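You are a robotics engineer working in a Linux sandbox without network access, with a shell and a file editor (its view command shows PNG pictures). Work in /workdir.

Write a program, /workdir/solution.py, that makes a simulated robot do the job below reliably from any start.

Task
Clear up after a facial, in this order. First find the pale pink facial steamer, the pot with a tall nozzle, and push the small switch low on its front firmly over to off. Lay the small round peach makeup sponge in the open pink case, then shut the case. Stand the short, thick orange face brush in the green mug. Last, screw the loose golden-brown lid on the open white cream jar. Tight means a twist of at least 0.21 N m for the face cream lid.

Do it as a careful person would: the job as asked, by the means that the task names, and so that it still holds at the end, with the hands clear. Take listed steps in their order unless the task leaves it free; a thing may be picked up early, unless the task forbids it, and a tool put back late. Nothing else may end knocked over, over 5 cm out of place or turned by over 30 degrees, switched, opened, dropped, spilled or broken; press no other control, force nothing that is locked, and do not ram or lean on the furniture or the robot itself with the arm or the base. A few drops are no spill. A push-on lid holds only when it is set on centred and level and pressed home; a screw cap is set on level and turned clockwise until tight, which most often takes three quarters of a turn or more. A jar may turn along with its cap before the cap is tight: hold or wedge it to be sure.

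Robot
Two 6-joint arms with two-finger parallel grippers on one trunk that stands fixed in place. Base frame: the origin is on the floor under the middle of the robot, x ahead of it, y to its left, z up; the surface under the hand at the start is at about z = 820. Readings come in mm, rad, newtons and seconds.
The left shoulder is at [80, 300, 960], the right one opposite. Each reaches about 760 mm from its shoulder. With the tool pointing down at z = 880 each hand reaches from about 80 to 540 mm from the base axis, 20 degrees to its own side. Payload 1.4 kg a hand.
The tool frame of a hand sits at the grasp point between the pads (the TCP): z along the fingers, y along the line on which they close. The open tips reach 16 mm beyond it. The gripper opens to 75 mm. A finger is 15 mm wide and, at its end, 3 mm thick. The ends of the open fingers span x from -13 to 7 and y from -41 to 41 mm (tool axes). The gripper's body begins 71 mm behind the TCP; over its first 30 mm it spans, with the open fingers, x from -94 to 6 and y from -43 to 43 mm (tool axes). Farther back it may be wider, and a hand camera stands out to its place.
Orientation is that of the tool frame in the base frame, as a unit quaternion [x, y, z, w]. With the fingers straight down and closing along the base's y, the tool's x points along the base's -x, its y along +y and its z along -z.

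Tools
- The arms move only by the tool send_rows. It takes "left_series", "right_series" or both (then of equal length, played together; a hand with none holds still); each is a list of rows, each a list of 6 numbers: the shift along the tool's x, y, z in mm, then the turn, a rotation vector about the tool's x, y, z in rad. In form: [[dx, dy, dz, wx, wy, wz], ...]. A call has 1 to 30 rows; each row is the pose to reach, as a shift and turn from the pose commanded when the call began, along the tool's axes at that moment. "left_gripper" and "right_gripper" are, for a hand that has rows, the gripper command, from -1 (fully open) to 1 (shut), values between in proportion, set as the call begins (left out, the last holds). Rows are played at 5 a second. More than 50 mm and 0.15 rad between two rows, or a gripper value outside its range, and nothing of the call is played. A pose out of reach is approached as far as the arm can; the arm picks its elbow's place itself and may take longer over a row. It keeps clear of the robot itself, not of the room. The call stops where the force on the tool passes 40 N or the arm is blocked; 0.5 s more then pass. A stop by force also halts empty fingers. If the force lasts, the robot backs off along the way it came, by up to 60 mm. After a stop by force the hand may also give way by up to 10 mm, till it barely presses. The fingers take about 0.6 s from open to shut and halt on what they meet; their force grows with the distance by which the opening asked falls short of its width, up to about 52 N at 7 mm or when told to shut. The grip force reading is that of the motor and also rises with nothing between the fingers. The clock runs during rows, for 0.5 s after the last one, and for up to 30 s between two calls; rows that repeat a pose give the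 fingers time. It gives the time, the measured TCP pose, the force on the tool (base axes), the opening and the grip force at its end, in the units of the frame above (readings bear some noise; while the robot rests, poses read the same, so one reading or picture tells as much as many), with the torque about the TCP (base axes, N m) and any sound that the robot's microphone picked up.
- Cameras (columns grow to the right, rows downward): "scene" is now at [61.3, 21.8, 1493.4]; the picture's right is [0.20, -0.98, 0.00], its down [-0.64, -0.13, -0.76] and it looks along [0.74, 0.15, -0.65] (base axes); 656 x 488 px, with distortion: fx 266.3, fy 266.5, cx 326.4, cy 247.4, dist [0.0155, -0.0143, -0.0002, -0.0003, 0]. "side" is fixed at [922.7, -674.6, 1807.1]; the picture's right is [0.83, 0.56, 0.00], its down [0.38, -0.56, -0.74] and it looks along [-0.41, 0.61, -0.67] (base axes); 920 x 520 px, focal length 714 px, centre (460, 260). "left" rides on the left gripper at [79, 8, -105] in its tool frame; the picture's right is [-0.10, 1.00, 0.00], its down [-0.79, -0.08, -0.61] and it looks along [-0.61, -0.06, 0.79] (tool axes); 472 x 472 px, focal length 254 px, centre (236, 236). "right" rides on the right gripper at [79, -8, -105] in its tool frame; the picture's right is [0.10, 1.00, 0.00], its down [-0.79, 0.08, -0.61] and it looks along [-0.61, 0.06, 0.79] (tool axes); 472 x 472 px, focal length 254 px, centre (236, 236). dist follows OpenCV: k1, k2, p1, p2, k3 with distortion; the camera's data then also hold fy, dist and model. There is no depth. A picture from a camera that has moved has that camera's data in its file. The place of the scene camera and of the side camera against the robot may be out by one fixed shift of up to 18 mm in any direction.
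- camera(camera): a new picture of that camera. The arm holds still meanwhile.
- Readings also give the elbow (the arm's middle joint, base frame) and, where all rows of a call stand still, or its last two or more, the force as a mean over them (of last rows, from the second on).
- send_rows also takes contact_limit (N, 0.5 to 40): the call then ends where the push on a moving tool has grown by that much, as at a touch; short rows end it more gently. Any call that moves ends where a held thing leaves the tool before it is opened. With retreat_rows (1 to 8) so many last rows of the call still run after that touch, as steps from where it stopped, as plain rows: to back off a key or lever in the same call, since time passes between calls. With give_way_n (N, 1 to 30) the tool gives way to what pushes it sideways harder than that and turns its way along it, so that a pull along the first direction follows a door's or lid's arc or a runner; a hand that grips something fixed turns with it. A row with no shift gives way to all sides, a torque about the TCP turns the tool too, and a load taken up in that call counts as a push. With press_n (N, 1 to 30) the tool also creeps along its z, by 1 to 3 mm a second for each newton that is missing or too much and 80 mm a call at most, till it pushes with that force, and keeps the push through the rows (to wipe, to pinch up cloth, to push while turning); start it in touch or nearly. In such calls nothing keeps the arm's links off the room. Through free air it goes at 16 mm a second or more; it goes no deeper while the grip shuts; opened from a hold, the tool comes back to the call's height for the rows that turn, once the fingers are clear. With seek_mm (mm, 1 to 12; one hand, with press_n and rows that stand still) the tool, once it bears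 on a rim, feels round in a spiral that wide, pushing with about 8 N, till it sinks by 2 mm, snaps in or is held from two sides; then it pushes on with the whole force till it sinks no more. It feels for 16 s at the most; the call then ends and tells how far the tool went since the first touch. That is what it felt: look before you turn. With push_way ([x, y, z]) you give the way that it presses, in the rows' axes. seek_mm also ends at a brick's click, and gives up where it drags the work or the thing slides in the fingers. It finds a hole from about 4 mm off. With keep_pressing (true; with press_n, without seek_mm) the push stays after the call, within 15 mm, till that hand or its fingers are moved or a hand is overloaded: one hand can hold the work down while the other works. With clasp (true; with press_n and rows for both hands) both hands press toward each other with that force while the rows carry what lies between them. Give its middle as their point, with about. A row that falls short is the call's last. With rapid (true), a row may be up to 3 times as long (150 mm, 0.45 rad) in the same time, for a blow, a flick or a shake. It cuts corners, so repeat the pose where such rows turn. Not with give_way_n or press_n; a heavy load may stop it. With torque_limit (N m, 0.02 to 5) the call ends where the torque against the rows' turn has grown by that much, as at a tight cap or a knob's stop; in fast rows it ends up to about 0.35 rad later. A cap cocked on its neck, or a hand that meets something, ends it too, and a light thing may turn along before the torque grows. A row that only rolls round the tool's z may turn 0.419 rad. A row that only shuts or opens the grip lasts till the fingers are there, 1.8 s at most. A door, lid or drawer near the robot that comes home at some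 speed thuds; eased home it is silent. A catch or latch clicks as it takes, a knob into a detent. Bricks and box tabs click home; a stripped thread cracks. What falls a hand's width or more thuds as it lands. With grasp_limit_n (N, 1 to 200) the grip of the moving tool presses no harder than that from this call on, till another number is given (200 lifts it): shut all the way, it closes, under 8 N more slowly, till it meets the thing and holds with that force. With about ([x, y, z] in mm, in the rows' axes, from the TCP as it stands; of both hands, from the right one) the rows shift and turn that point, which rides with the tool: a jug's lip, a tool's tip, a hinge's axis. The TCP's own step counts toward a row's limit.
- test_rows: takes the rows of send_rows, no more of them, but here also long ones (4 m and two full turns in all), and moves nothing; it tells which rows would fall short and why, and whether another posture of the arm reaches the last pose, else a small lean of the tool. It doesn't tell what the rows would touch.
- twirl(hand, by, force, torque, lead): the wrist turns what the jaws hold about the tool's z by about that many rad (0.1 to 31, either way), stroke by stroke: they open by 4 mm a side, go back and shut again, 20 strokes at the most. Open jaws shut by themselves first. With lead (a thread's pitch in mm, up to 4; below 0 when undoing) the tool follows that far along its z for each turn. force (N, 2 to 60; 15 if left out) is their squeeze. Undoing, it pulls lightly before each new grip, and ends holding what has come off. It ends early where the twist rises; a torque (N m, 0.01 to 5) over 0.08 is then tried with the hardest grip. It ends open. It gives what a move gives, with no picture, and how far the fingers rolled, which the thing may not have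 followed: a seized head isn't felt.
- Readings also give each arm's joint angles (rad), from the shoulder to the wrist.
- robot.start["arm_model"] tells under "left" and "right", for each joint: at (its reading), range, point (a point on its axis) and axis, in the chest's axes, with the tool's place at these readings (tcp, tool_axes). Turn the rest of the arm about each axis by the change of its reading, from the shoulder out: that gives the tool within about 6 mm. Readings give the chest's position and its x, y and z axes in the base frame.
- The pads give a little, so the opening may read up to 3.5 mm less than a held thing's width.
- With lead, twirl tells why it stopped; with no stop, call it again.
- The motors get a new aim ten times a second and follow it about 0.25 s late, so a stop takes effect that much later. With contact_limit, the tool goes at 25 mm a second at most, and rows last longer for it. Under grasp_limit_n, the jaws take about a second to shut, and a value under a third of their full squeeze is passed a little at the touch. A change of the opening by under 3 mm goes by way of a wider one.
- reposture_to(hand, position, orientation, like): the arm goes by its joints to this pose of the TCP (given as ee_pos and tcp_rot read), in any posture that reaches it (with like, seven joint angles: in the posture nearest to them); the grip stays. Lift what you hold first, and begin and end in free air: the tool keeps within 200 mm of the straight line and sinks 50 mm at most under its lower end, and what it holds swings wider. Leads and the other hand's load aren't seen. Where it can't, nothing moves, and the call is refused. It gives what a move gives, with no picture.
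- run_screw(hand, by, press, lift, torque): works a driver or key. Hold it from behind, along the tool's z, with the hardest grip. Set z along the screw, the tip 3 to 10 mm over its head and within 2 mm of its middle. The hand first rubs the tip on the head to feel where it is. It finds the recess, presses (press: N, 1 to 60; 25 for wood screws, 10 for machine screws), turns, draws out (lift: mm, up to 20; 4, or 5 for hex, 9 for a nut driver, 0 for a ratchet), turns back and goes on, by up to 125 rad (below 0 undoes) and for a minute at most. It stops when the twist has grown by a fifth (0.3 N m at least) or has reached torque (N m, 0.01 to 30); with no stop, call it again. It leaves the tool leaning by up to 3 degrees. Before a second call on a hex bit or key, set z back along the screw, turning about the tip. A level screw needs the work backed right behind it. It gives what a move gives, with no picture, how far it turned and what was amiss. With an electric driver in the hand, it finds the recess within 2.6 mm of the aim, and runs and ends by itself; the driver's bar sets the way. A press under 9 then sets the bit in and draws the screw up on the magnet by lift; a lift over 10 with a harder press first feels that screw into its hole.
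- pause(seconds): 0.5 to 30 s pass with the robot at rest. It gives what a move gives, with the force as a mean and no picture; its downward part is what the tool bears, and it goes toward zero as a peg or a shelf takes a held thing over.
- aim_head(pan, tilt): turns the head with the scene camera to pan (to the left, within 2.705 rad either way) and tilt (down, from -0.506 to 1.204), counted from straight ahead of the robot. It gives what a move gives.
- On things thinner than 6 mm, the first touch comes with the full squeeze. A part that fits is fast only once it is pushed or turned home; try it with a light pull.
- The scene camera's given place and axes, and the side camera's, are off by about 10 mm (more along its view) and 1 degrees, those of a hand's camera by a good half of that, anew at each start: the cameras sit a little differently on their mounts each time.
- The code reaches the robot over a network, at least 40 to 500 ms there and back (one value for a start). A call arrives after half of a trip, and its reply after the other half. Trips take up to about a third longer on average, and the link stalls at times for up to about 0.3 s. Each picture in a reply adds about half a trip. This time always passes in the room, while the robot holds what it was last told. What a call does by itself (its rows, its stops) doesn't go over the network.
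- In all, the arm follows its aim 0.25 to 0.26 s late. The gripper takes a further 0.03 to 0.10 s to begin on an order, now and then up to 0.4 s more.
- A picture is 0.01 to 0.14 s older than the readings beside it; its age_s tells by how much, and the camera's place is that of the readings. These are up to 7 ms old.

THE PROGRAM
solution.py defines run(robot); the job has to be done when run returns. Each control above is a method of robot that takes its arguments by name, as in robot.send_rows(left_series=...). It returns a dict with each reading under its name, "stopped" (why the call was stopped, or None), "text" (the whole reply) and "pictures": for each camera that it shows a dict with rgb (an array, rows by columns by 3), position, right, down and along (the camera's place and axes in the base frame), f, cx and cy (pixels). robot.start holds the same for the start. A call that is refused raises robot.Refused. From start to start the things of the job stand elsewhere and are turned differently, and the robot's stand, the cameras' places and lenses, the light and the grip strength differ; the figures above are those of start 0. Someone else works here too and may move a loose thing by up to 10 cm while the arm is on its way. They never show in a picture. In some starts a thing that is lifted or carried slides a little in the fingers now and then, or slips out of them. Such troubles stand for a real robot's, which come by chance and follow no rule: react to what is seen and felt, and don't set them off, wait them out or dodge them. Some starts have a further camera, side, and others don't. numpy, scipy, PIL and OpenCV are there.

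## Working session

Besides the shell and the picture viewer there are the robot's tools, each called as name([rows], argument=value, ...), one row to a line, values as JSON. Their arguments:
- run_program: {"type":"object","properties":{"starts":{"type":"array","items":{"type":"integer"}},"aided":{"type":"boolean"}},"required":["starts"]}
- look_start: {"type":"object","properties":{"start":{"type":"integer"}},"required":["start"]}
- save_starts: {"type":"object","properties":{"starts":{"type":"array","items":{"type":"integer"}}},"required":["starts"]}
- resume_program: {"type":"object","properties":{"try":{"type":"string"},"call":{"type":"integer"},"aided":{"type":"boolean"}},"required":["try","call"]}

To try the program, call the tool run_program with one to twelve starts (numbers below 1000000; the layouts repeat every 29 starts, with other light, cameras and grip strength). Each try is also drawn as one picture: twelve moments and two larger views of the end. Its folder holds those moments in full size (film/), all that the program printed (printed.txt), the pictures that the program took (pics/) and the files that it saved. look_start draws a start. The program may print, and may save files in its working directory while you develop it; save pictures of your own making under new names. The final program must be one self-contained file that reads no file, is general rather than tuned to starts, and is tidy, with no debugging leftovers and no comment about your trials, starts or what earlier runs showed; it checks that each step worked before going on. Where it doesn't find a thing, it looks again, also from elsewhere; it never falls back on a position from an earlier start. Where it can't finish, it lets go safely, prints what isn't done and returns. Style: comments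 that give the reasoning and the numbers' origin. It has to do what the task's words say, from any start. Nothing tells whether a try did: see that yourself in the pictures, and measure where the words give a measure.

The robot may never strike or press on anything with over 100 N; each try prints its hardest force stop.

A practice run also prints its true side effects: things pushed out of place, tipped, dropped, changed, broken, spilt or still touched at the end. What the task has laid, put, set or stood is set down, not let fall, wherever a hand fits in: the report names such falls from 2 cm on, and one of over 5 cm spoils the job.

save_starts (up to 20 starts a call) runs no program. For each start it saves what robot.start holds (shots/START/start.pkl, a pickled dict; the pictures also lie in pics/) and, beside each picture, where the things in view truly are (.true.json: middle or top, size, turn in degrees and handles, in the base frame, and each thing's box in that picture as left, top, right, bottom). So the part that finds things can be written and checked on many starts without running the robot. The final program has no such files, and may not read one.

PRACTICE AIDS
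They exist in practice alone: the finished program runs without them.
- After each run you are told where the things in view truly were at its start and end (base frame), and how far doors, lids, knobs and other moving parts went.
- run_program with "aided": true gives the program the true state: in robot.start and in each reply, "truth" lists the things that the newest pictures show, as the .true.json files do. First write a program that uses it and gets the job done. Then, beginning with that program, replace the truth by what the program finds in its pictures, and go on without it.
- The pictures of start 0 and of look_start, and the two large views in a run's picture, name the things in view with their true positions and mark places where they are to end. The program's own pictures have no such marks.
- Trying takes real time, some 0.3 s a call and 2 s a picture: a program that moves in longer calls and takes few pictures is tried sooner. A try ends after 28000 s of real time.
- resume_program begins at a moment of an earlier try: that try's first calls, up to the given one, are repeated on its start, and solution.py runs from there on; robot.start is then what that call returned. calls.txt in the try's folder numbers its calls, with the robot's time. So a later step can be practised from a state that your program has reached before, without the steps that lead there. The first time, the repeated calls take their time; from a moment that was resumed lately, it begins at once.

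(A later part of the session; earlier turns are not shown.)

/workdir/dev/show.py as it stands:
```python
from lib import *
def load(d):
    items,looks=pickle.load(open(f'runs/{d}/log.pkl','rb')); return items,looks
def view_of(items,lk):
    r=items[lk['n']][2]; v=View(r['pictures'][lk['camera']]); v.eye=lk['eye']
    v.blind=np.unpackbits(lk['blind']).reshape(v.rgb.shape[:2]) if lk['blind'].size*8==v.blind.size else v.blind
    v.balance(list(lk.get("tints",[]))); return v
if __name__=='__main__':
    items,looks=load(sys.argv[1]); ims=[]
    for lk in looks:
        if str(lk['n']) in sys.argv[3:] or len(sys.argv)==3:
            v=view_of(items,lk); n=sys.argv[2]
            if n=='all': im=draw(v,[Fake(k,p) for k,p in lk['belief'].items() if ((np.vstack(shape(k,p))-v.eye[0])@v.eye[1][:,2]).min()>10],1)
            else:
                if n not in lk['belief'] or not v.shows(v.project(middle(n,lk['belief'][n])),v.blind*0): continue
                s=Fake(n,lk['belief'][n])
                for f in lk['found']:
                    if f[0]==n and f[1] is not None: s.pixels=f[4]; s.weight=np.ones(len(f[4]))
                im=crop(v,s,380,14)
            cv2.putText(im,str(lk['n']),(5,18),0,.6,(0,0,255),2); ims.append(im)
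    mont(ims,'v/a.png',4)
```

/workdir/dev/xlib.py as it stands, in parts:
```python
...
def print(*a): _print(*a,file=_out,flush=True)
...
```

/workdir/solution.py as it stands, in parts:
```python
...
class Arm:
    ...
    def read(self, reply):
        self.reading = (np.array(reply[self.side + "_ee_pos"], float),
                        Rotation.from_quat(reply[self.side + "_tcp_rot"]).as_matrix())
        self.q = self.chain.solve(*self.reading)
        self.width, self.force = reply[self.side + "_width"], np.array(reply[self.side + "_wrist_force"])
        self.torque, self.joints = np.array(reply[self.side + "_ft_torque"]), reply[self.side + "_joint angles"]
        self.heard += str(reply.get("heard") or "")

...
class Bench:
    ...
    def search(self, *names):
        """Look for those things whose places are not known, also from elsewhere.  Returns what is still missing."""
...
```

```bash
cd /workdir; cp solution.py dev/solution_025.py; cat > dev/sum.py <<'E'
import re,glob,sys,pickle,numpy as np
for d in sorted(sum([glob.glob(f'runs/{p}_*') for p in sys.argv[1:]],[])):
    txt=open(d+'/out.txt').read(); tot=None; last=None
    for l in txt.split('\n'):
        m=re.match(r'#\d+ lid (\S+) .* (\d+)$',l.strip())
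        if m and m[1]!='None':
            rel=int(m[2]); tot=0 if tot is None else tot+(last-rel+20)%360-20; last=rel
    ev=[l.strip()[:70] for l in txt.split('\n') if re.search('!!!!!|MOVED|DROPPED|STOPPED s',l)]
    print(d[5:],'turn',tot,'tw',[x[:5] for x in re.findall(r'tighten -> (\S+)',txt)],'cpu',re.findall(r'cpu (\d+)',txt),ev)
E
python3 dev/sum.py 024 025; grep -n -B3 -A12 MOVED runs/025_start84/out.txt | cut -c1-170
```

```text
024_start19 turn 180 tw ['0.28'] cpu ['12'] []
024_start45 turn 173 tw ['0.3'] cpu ['17'] []
024_start71 turn 180 tw ['0.334'] cpu ['18'] ["DROPPED ['jar']"]
024_start72 turn 177 tw ['0.290'] cpu ['22'] []
024_start75 turn 180 tw ['0.175', '0.305'] cpu ['18'] ["!!!!! #199 Trouble('the jar turns along at 0.17 N m') ['screw_lid']"]
024_start76 turn 180 tw ['0.27'] cpu ['16'] []
025_start109 turn 175 tw ['0.355'] cpu ['22'] []
025_start23 turn 180 tw ['0.300'] cpu ['23'] []
025_start78 turn 176 tw ['0.285'] cpu ['24'] ["DROPPED ['switch']", "DROPPED ['jar', 'switch']", "MOVED ['jar']", "DROPPED ['switch']", "MOVED ['jar']", "MOVED ['jar']", "DROPPED ['jar']"]
025_start79 turn 180 tw ['0.28'] cpu ['17'] []
025_start82 turn 181 tw ['0.290'] cpu ['13'] ["DROPPED ['jar']"]
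025_start83 turn 179 tw ['0.285'] cpu ['19'] []
025_start84 turn 179 tw ['0.300'] cpu ['16'] ["MOVED ['jar']"]
025_start88 turn 180 tw ['0.275'] cpu ['32'] []
83-#111 settle 3x [409.5  93.2 838. ] err [-0.6  0.2  0.1] [ 0.2  0.2 -0.2] F [-4.   3.6  2. ]
84-#113 lid None [409.3  92.  845. ] F [-0.4  0.1 -2.9] Tz 0.03 w 58.9 gap [0.2, 1.04, -0.15, -0.04, -0.13, -0.17] [(418, 90, 851, -90, 0), (415, 272, 843, 41, 0)] 229
85-#113 travel left [390.9 224.4 938.9] q [-13.  74.  81. -17.   0.   3.] lean 10
86:    MOVED ['jar']
87-#115 look left ('jar',) lid:0.98/1.00 case:0.99/1.00/0.1 jar:- jar:0.89/0.89/61.7 switch:0.83/0.89/0.2
88-    held [-1.   0.1 11. ] [-9.8  0.3] w 58.9
89-#117 look left ('jar',) lid:0.98/1.00 case:0.99/0.97/0.1 jar:0.88/0.88/0.2 switch:0.81/0.86/0.1
90-    held [-0.9  0.1 10.9] [-9.9  0.3] w 58.9
91-#117 travel left [434.6 267.1 938.6] q [ -5.  66.  70. -14.  -0.  -5.] lean 10
92-#119 look left ('jar',) lid:0.98/1.00 jar:0.90/0.90/0.1 switch:0.86/0.88/0.2
93-    held [-1.   0.  11.1] [-9.7  0.1] w 58.9
94-#121 settle 2x [434.4 267.  938.8] err [ 0.3 -0.2 -1.5] [0.  0.5 0. ] F [ 1.  -0.2  0.1]
95-#122 look left ('jar',) lid:0.98/1.00 jar:0.91/0.91/0.0 switch:0.87/0.88/0.1
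96-    held [-1.  -0.  11.1] [-9.7  0.1] w 58.9
97-#128 settle 5x [395.5 274.  891. ] err [ 1.5 -0.2  2.1] [-0.1 -0.  -0.1] F [ 1.7 -0.4 -1.2]
98-#129 lid None [402.7 272.7 868.3] F [ 0.  -0.5  2.5] Tz -0.01 w 58.9 gap [-0.08, -0.6, -0.04, 0.08, 0.27, 0.27] [(411, 273, 877, -41, 11), (415, 272, 843, 41, 0)] 278
```

```bash
cd /workdir && grep -A1 'MOVED\|DROPPED' runs/025_start78/out.txt | grep -v '^--' | cut -c1-190; grep 'look.*jar' runs/025_start78/out.txt | sed 's/ look .*\(jar:[^ ]*\( jar:[^ ]*\)*\).*/ \1/' | xargs; sed -n '/def crop/,$p' /dev/null; python3 - <<'E'
import sys; sys.path.insert(0,'/workdir/dev')
from show import *
items,looks=load('025_start78')
print([(l['n'],l['belief']['jar'][:2].round().tolist()) for l in looks if 'jar' in l['belief']])
E
```

```text
    DROPPED ['switch']
    DROPPED ['jar', 'switch']
#40 look right ('sponge',) jar:0.76/0.76/0.8 sponge:0.98/1.00/2.7 switch:0.87/0.58/1.0 switch:-
    MOVED ['jar']
    DROPPED ['switch']
    MOVED ['jar']
#46 look right ('sponge',) jar:0.84/0.84/17.9 sponge:0.98/0.99/1.8 switch:0.87/0.59/1.9 switch:-
    MOVED ['jar']
#82 look right ('case',) sponge:0.98/0.96 case:0.99/0.97/1.0 jar:0.91/0.91/18.0 lid:0.95/1.00/1.7 switch:0.85/0.72/3.3
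    DROPPED ['jar']
#119 look left ('lid',) case:0.98/0.93/0.6 jar:0.63/0.63/0.9 jar:0.63/0.63/0.9 lid:0.98/1.00/0.8 switch:0.79/0.83/1.1
#8 jar:0.79/0.79 #13 jar:0.82/0.82/4.8 #17 jar:0.90/0.90/1.4 #19 jar:0.67/0.67/1.5 #22 jar:- #33 jar:0.63/0.63/0.4 #38 jar:0.70/0.70/4.0 #40 jar:0.76/0.76/0.8 #46 jar:0.84/0.84/17.9 #82 jar:0.91/0.91/18.0 #86 jar:0.94/0.94/1.1 #96 jar:0.89/0.89/0.9 #100 jar:0.82/0.82/0.4 #119 jar:0.63/0.63/0.9 #121 jar:- #131 jar:0.78/0.78/0.2 #135 jar:0.91/0.91/0.0
[(8, [600.0, 144.0]), (11, [591.0, 149.0]), (13, [586.0, 148.0]), (15, [585.0, 149.0]), (17, [585.0, 150.0]), (19, [585.0, 149.0]), (22, [585.0, 149.0]), (33, [585.0, 149.0]), (38, [586.0, 152.0]), (40, [586.0, 152.0]), (46, [595.0, 167.0]), (60, [595.0, 167.0]), (63, [594.0, 165.0]), (67, [594.0, 165.0]), (79, [593.0, 165.0]), (82, [585.0, 150.0]), (86, [584.0, 149.0]), (91, [584.0, 149.0]), (96, [583.0, 148.0]), (100, [584.0, 148.0]), (108, [583.0, 148.0]), (111, [583.0, 148.0]), (117, [583.0, 148.0]), (119, [582.0, 148.0]), (121, [582.0, 149.0]), (131, [583.0, 148.0]), (135, [583.0, 149.0])]
```

```bash
cd /workdir && python3 dev/show.py 025_start78 all 38 40 46 60; sed -n '/===== stow/,/===== shut/p' runs/025_start78/out.txt | cut -c1-150 | head -24
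```

```text
===== stow_sponge #33
#33 travel right [521.8 -20.5 967.1] q [ 34.  45.  35. -19.  -1.  28.] lean 30
#33 travel left [ 360.1  299.9 1030. ] q [ 0. 84. 73. -0. -0. -0.] lean 12
#38 look right ('sponge',) switch:0.94/0.76/4.9 brush:- jar:- jar:0.70/0.70/4.0 lid:0.96/1.00/3.0 mug:- sponge:0.96/1.00/7.5 switch:- switch:-
#38 travel right [574.2  10.  893.8] q [ 31.  38.  42. -44.  -1.  -1.] lean 40
    DROPPED ['switch']
    DROPPED ['jar', 'switch']
#40 look right ('sponge',) jar:0.76/0.76/0.8 sponge:0.98/1.00/2.7 switch:0.87/0.58/1.0 switch:-
#45 settle 5x [584.8  16.3 864.6] err [ 1.4 -0.3 -0.2] [-0.  -0.3 -0.2] F [ 5.5  3.5 -0.4]
    MOVED ['jar']
    DROPPED ['switch']
    MOVED ['jar']
#46 look right ('sponge',) jar:0.84/0.84/17.9 sponge:0.98/0.99/1.8 switch:0.87/0.59/1.9 switch:-
#51 settle 5x [590.1  20.3 848.8] err [ 0.7 -0.   0.7] [ 0.2 -0.1  0.1] F [ 7.9  4.9 -0.2]
#56 settle 5x [593.6  22.3 840.7] err [-0.3 -1.9 -1.4] [-0.1  0.3 -0.1] F [-2.5 -0.9 -1. ]
#58 travel right [ 396.5 -158.4  987.6] q [ 17.  73.  70.  -7.   1. -54.] lean 10
#60 look right ('case',) sponge:0.98/0.75 case:0.99/0.93/6.1 lid:0.97/1.00/0.6
    held [-0.5 -0.   5.7] [-40.    0.3] w 40.0
#60 travel right [ 417.9 -152.   893.9] q [ 22.  68.  84. -30.  11.  37.] lean 18
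#63 look right ('case',) sponge:- case:0.99/0.88/3.0
    held [-0.5 -0.   5.7] [-40.    0.3] w 40.0
#66 settle 3x [ 415.  -152.6  889.2] err [-1.   1.  -1.2] [0.  0.  0.1] F [ 1.   0.6 -1. ]
#67 look right ('case',) sponge:- case:0.99/0.82/0.7
    held [-0.5 -0.   5.7] [-40.    0.3] w 40.0
```

View /workdir/v/a.png

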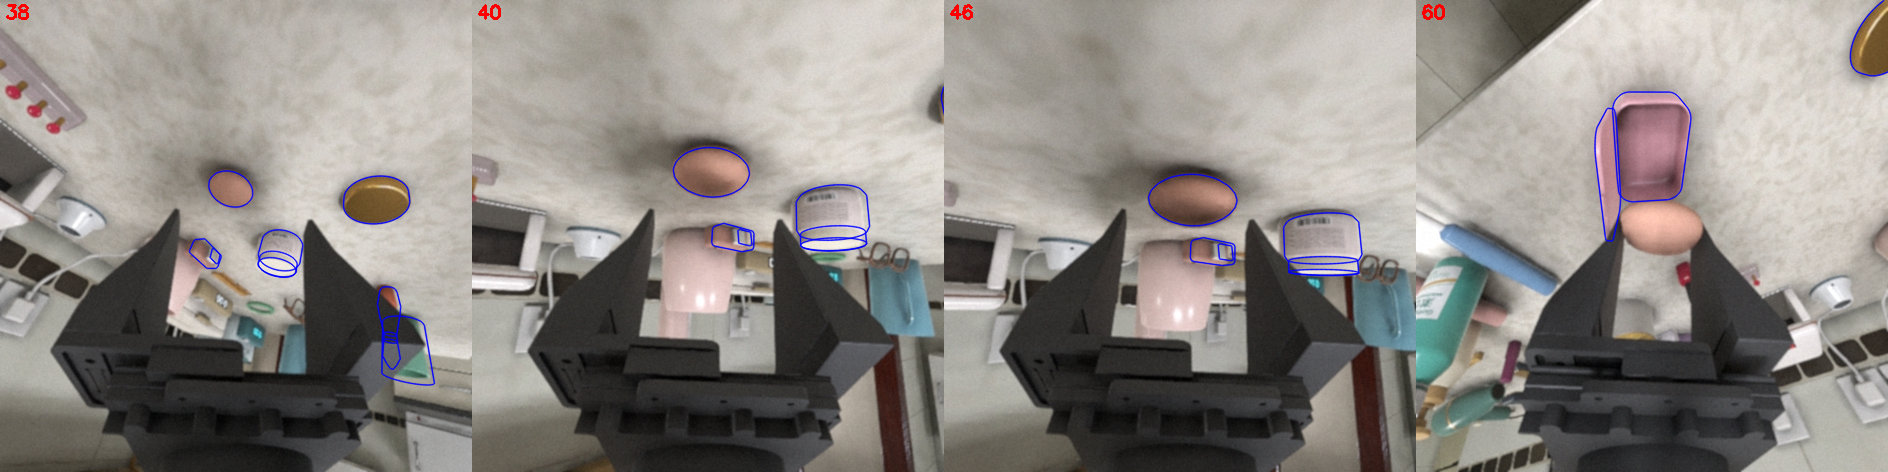

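```bash
cd /workdir && ls && cat build.sh && wc -l src/*.py && ls dev
```

```text
all.txt
build.sh
dev
dump.py
dump2.py
pics
runs
shots
solution.py
src
start0
tr.py
v
#!/bin/bash
# usage: build.sh [dev files...]  (no arguments: the final program)
cd /workdir
python3 - "$@" <<'P'
import glob,sys
parts=[open(f).read().strip('\n') for f in sorted(glob.glob('src/[a-z]_*.py'))]
if sys.argv[1:]: parts+=[open('dev/wrap.py').read()]+[open(f).read() for f in sys.argv[1:]]
open('solution.py','w').write('\n\n\n'.join(parts)+'\n')
P
python3 -c "import ast;ast.parse(open('solution.py').read())"
  135 src/a_geom.py
   79 src/b_shapes.py
  101 src/c_view.py
  259 src/d_find.py
   96 src/e_belief.py
  196 src/f_arm.py
  138 src/g_room.py
  242 src/h_bench.py
  133 src/i_hands.py
  214 src/j_steps.py
  209 src/k_lid.py
   55 src/l_job.py
 1857 total
b1.py
b2.py
b3.py
b4.py
b5.py
b6.py
b7.py
b8.py
b9.py
c1.py
c10.py
c11.py
c12.py
c13.py
c14.py
c2.py
c3.py
c4.py
c5.py
c6.py
c7.py
c8.py
c9.py
cams.py
col.py
d1.py
d2.py
d3.py
d4.py
d5.py
d6.py
d7.py
e1.py
e2.py
e3.py
ed.py
fing.pkl
fing.py
fing2.py
full.py
g2.py
grip_view.py
kin.py
lib.py
lidonly.py
mont.py
plan1.py
plan2.py
plan3.py
plan4.py
plan5.py
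plan6.py
pnp.pkl
pnp.py
pnp2.py
pnp3.py
replay.py
show.py
solution_025.py
stiff.py
stiff2.py
stiff3.py
stiff4.py
sum.py
swonly.py
t1.py
t2.py
t3.py
t4.py
t5.py
t6.py
t7.py
views.pkl
vis0.py
wrap.py
x1.py
x2.py
x3.py
xlib.py
z1.py
z2.py
```

```bash
cd /workdir && cat src/a_geom.py src/b_shapes.py src/c_view.py
```

```text
"""Clear up after a facial: steamer off, sponge into its case, case shut, brush into the mug, lid onto the jar.

The scene camera finds the things roughly.  Every picture, the hand cameras' too, is matched against the things'
outlines, and a Kalman filter learns from these matches both where the things stand and how far the cameras and
joints are off their readings.  All planning is done in that corrected frame.  Units are mm, rad and newtons.
"""
import math
from collections import namedtuple
from contextlib import contextmanager, suppress

import cv2
import numpy as np
from scipy.spatial.transform import Rotation

DEG = math.pi / 180
UP = np.array([0.0, 0.0, 1.0])
TABLE = 820.0  # the counter's height as the brief gives it; the filter absorbs what it is off by


class Trouble(Exception):
    """A step cannot be done, or did not work."""


class Lost(Trouble):
    """A thing is not where it was thought to be, in the hand or on the counter."""

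    def __init__(self, name):
        super().__init__(f"the {name} is not where it was expected")
        self.name = name


# ---------------------------------------------------------------------------------------------------- geometry

def unit(v):
    v = np.asarray(v, float)
    return v / (np.linalg.norm(v, axis=-1, keepdims=True) + 1e-12)


def norm(v):
    return np.linalg.norm(v, axis=-1)


def rot(vector):
    return Rotation.from_rotvec(np.asarray(vector, float)).as_matrix()


def rotvec(R):
    return Rotation.from_matrix(R).as_rotvec()


def heading(angle):
    return np.stack([np.cos(angle), np.sin(angle), np.zeros(np.shape(angle))], -1)


def about_z(angle):
    return rot(np.multiply.outer(angle, UP))


def tool_axes(azimuth, lean=0.0, roll=0.0):
    """Fingers down with the camera behind, rolled about their length, then leaned toward the azimuth."""
    tip = rot(np.multiply.outer(lean, [0.0, -1.0, 0.0]))
    return about_z(azimuth) @ tip @ about_z(roll) @ np.diag([-1.0, 1.0, -1.0])


def grid(*axes):
    return [g.ravel() for g in np.meshgrid(*axes, indexing="ij")]


class Chain:
    """An arm's kinematics in closed form, for any number of poses at once.

    Its own angles are: the swing of the arm's plane, the upper arm's rise, the elbow's bend, the wrist's pitch,
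    the wrist's lean out of the plane, and the roll.  The last two axes meet in one point, the wrist.
    """

    def __init__(self, model, chest):
        real = [0, 1, 3, 4, 5, 6]  # the third of the seven joints is a dummy
        point, axis = np.array(model["point"])[real] + chest, unit(np.array(model["axis"])[real])
        tcp = np.array(model["tcp"]) + chest
        axes = Rotation.from_matrix(np.array(model["tool_axes"]).T).as_matrix()
        wrist = point[5] + axis[5] * ((point[4] - point[5]) @ axis[5])
        self.foot = np.array([point[0, 0], point[0, 1], point[1, 2]])
        self.offset = norm(point[1] - self.foot)
        self.upper, self.fore, self.knuckle = norm(np.diff(np.vstack([point[1:4], wrist]), axis=0))
        self.wrist = axes.T @ (wrist - tcp)
        sign = np.sign([axis[0, 2], -1, 1, 1, axis[4, 0], axis[5, 2]])
        travel = (np.array(model["range"])[real] - np.array(model["at"])[real, None]) * sign[:, None]
        self.limits = np.sort(self.solve(tcp, axes)[:, None] + travel)

    def solve(self, p, R):
        """Angles for a TCP pose.  Where the pose is too far, the elbow is left nearly straight."""
        w = p + R @ self.wrist - self.foot
        swing = np.arctan2(w[..., 1], w[..., 0])
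        out, x, z = heading(swing), R[..., 0], R[..., 2]
        pitch = np.arctan2((z * out).sum(-1), -z[..., 2])
        r = norm(w[..., :2]) - self.offset - self.knuckle * np.sin(pitch)
        h = w[..., 2] + self.knuckle * np.cos(pitch)
        cosine = (r ** 2 + h ** 2 - self.upper ** 2 - self.fore ** 2) / (2 * self.upper * self.fore)
        bend = np.arccos(np.clip(cosine, -1, math.cos(10 * DEG)))
        rise = np.arctan2(h, r) + np.arctan2(self.fore * np.sin(bend), self.upper + self.fore * np.cos(bend))
        hinge = out * np.cos(pitch)[..., None] + UP * np.sin(pitch)[..., None]
        lean = np.arcsin(np.clip((z * np.cross(UP, out)).sum(-1), -1, 1))
        roll = np.arctan2((x * np.cross(z, hinge)).sum(-1), -(x * hinge).sum(-1))
        return np.stack(np.broadcast_arrays(swing, rise, bend, rise - bend - pitch, lean, roll), -1)

    def slack(self, q):
        """How far the angles are from the nearest joint stop."""
        return np.minimum(q - self.limits[:, 0], self.limits[:, 1] - q).min(-1)

    def links(self, q):
        """TCP pose, and the places of the elbow, the pitch joint and the wrist."""
        swing, rise, bend, flex, lean, roll = np.moveaxis(q, -1, 0)
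        out = heading(swing)

        def in_plane(angle):
            return out * np.cos(angle)[..., None] + UP * np.sin(angle)[..., None]

        elbow = self.foot + self.offset * out + self.upper * in_plane(rise)
        joint = elbow + self.fore * in_plane(rise - bend)
        hinge, ahead = in_plane(rise - bend - flex), in_plane(rise - bend - flex - math.pi / 2)
        wrist = joint + self.knuckle * ahead
        z = ahead * np.cos(lean)[..., None] + np.cross(UP, out) * np.sin(lean)[..., None]
        x = np.cross(z, hinge) * np.sin(roll)[..., None] - hinge * np.cos(roll)[..., None]
        R = np.stack([x, np.cross(z, x), z], -1)
        return wrist - R @ self.wrist, R, elbow, joint, wrist

    def pose(self, q):
        return self.links(np.asarray(q))[:2]

    def torques(self, q, point, force):
        """The joint torques (N m) with which a point of the tool exerts a force."""
        p, R = self.pose(np.vstack([q, q + 1e-5 * np.eye(6)]))
        spots = p + R @ point
        return (spots[1:] - spots[0]) @ force / 1e-5 / 1000


# ------------------------------------------------------------------------------------------------------ shapes
# A thing's pose is seven numbers: its foot (x, y, z), two tilts, its turn, and the angle of its hinged part.
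# Its shape is a list of convex parts.  The sizes were measured in close pictures.

SPONGE_R, SPONGE_H = 26.8, 27.5
CASE_L, CASE_W, CASE_H = 50.0, 34.0, 35.5  # half length, half width, height; the hinge is on its +y side
HINGE = np.array([0.0, 34.0, 38.0])
BRUSH = [(0, 10.5), (5, 12.3), (27, 15.5), (40, 13.8), (71, 8.0), (81, 8.3), (103, 10.6), (112, 6.1), (118, 1.8)]
MUG_R, MUG_H = 38.0, 98.0
JAR_R, JAR_H, NECK_R = 30.0, 46.2, 26.7
LID_R, LID_H = 29.9, 13.0
SUNK = 38.0  # the lid's lower edge above the counter once its skirt is over the neck; on the rim it is at JAR_H
PIVOT = np.array([0.0, 0.0, 16.0])  # the steamer's frame sits under its rocker's axle, x pointing into the pot
ROCKER = 9 * DEG  # it leans back by this much while on, and forward while off
CIRCLE = heading(np.linspace(0, 2 * math.pi, 48, endpoint=False))


def lathe(profile):
    """Points on a body of revolution, from (height, radius) pairs."""
    return np.vstack([r * CIRCLE + z * UP for z, r in profile])


def rounded_box(low, high, radius):
    corners = np.stack(grid(*zip(np.add(low, radius), np.subtract(high, radius))), -1)
    ball = lathe([(math.sin(a), math.cos(a)) for a in np.linspace(-1.57, 1.57, 5)])[::4]
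    return (corners[:, None] + ball * radius).reshape(-1, 3)


def case_ring(z, inset=0.0, corner=16.5):
    return np.sign(CIRCLE + 1e-9) * [CASE_L - corner, CASE_W - corner, 0] + CIRCLE * (corner - inset) + z * UP


POT = lathe([(2, 53), (20, 57.5), (45, 57), (80, 54), (113, 44)]) + [82.5, -5.3, 0]
PARTS = {
    "sponge": [lathe([(SPONGE_H / 2 * (1 + np.sign(a) * abs(math.sin(a)) ** 1.1), SPONGE_R * math.cos(a) ** 1.1)
                      for a in np.linspace(-1.5, 1.5, 15)])],
    "brush": [lathe(BRUSH[:5]), lathe(BRUSH[4:6]), lathe(BRUSH[5:])],
    "mug": [lathe([(0, 32.5), (3, 34), (MUG_H, MUG_R)])],
    "lid": [lathe([(0, LID_R), (10.3, LID_R), (11.6, LID_R - 0.4), (LID_H, 26)])],
    "jar": [lathe([(JAR_H, NECK_R)]), lathe([(36, NECK_R), (JAR_H, NECK_R)]),
            lathe([(0, 27.5), (4, JAR_R), (31, JAR_R), (35, 28)])],
    "case": [np.vstack([case_ring(0, 5.4), case_ring(6), case_ring(CASE_H)]),
             np.vstack([case_ring(36, 0.5), case_ring(40.2, 0.5)])],
    "switch": [rounded_box([-4, -10, 6], [1, 10, 25], 0.8), rounded_box([3, -34.7, -0.5], [30.5, 24, 28.5], 5)],
}
HEIGHT = {"sponge": SPONGE_H, "brush": 118, "mug": MUG_H, "lid": LID_H, "jar": JAR_H, "case": 60, "switch": 30}


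def attitude(pose):
    return about_z(pose[5]) @ rot([pose[3], pose[4], 0])


def lying(pose):
    return bool(abs(pose[4]) > 1)


def place(points, pose):
    return pose[:3] + np.asarray(points, float) @ attitude(pose).T


def swung(points, angle):
    """Points of the shut case lid, in the case's frame, once it stands open by an angle."""
    return HINGE + (np.asarray(points, float) - HINGE) @ rot([-angle, 0, 0]).T


def shape(name, pose):
    parts = list(PARTS[name])
    if name == "case":
        parts[1] = swung(parts[1], pose[6])
    if name == "switch":
        parts[0] = PIVOT + (parts[0] - PIVOT) @ rot([0, pose[6], 0]).T
    foot, axes = pose[:3], attitude(pose)
    return [foot + part @ axes.T for part in parts]


def standing(x, y, turn=0.0, hinge=0.0):
    return np.array([x, y, TABLE, 0.0, 0.0, turn, hinge])

# ---------------------------------------------------------------------------------------------------- pictures

# Colours relative to the counter's, on the plane of log(R/G) and log(G/B), where shade makes no difference:
# hue and its tolerance in degrees, least and greatest saturation, least brightness.
COLOURS = {
    "sponge": (20, 22, 0.11, 0.55, 0.35), "brush": (26, 19, 0.36, 9, 0.2), "lid": (68, 26, 0.24, 9, 0.1),
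    "mug": (163, 32, 0.13, 9, 0.15), "case": (-20, 24, 0.11, 1.2, 0.2), "pot": (-5, 50, 0.05, 0.7, 0.3),
    "switch": (14, 24, 0.19, 0.8, 0.2), "jar": (0, 999, -1, 0.13, 0.5),
}


def ramp(value, width):
    """A soft step from 0 to 1."""
    return np.clip(0.5 + value / width, 0, 1)


def blur(image, sigma):
    return cv2.GaussianBlur(image, (0, 0), sigma)


def sample(image, pixels):
    pixels = np.asarray(pixels, np.float32)
    flat = pixels.reshape(len(pixels), -1, 2)
    values = cv2.remap(image, flat[..., 0], flat[..., 1], cv2.INTER_LINEAR, borderMode=cv2.BORDER_REPLICATE)
    return values.reshape(pixels.shape[:-1] + image.shape[2:])


def paint(image, polygon, value=1):
    cv2.fillPoly(image, [np.round(np.clip(polygon, -9e3, 9e3) * 8).astype(np.int32)], value, shift=3)


def grown(mask, pixels):
    return cv2.dilate(mask, cv2.getStructuringElement(cv2.MORPH_ELLIPSE, (2 * pixels + 1,) * 2))


def summit(before, at, after):
    """Where between three samples a peak really lies."""
    return np.clip(0.5 * (before - after) / np.minimum(before - 2 * at + after, -1e-9), -0.5, 0.5)


def camera_pose(picture):
    axes = np.array([picture["right"], picture["down"], picture["along"]]).T
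    return np.array(picture["position"], float), Rotation.from_matrix(axes).as_matrix()


class View:
    """A picture with its lens.  `eye` is the camera's place and axes, `blind` marks the robot's own gripper."""

    def __init__(self, picture):
        self.rgb = picture["rgb"].astype(np.float32)
        self.size = np.array(self.rgb.shape[1::-1])
        self.focal = np.array([picture["f"], picture.get("fy", picture["f"])])
        self.centre = np.array([picture["cx"], picture["cy"]]) - 0.5  # counted from the first pixel's middle
        self.distortion = np.array(picture.get("dist", np.zeros(5)), float)
        self.eye = camera_pose(picture)
        self.blind = np.zeros(self.rgb.shape[:2], np.uint8)

    def project(self, points, eye=None):
        position, axes = eye or self.eye
        local = (np.asarray(points, float) - position) @ axes
        flat = local[..., :2] / np.maximum(local[..., 2:], 5.0)
        r2 = np.minimum((flat * flat).sum(-1, keepdims=True), 2.5)  # the lens formula holds only inside the picture
        return flat * (1 + r2 * (self.distortion[0] + r2 * self.distortion[1])) * self.focal + self.centre

    def cast(self, pixel, height):
        """The point at a given height that a pixel shows."""
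        flat = (np.reshape(pixel, (1, 1, 2)) - self.centre) / self.focal
        ray = self.eye[1] @ np.append(cv2.undistortPoints(flat, np.eye(3), self.distortion), 1)
        return self.eye[0] + ray * (height - self.eye[0][2]) / min(ray[2], -1e-3)

    def shows(self, pixels, hidden):
        within = (pixels > 3).all(-1) & (pixels < self.size - 4).all(-1)
        column, row = np.moveaxis(np.clip(np.round(pixels), 0, self.size - 1).astype(int), -1, 0)
        return within & (hidden[row, column] == 0)

    def balance(self, tints):
        """Take out the camera's colour cast, by what is seen of the grey counter within the arms' reach.

        The cast stays the same from picture to picture, so the median of the camera's `tints` so far is used.
        """
        x, y = grid(np.arange(350, 700, 7), np.arange(-250, 520, 7))
        spots = self.project(np.column_stack([x, y, np.full(len(x), TABLE)]))
        spots = spots[self.shows(spots, self.blind)]
        seen = 4 + (sample(self.rgb, spots) if len(spots) > 100 else self.rgb[self.blind == 0])
        seen = seen[seen[:, 1] >= np.percentile(seen[:, 1], 30)]
        fair = seen[seen.max(1) < max(255, np.percentile(seen.max(1), 3))]  # a burnt-out pixel has lost its tint
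        tints.append(np.median(fair / fair[:, 1:2], axis=0) if len(fair) > 20 else np.ones(3))
        level = (self.rgb + 4) / (np.median(tints, axis=0) * np.median(seen[:, 1])).astype(np.float32)
        level = blur(np.where(self.rgb > 252, level.max(-1, keepdims=True), level), 0.8)
        red, green, blue = np.moveaxis(level, -1, 0)
        a, b = np.log(red / green), np.log(green / blue)
        self.hue, self.saturation, self.light = np.arctan2(b, a) / DEG, np.hypot(a, b), level.max(-1)
        # Shadows have edges of brightness only, so colour differences are given more weight.
        self.contrast = np.dstack([level.mean(-1), 2.5 * (red - green), 2.5 * (green - blue)])

    def colour(self, name):
        """How well each pixel has a thing's colour, from 0 to 1."""
        hue, spread, low, high, dark = COLOURS[name]
        off = abs((self.hue - hue + 180) % 360 - 180)
        return (ramp(spread - off, 10) * ramp(self.saturation - low, 0.05) * ramp(high - self.saturation, 0.06)
                * ramp(self.light - dark, 0.1)).astype(np.float32)
```

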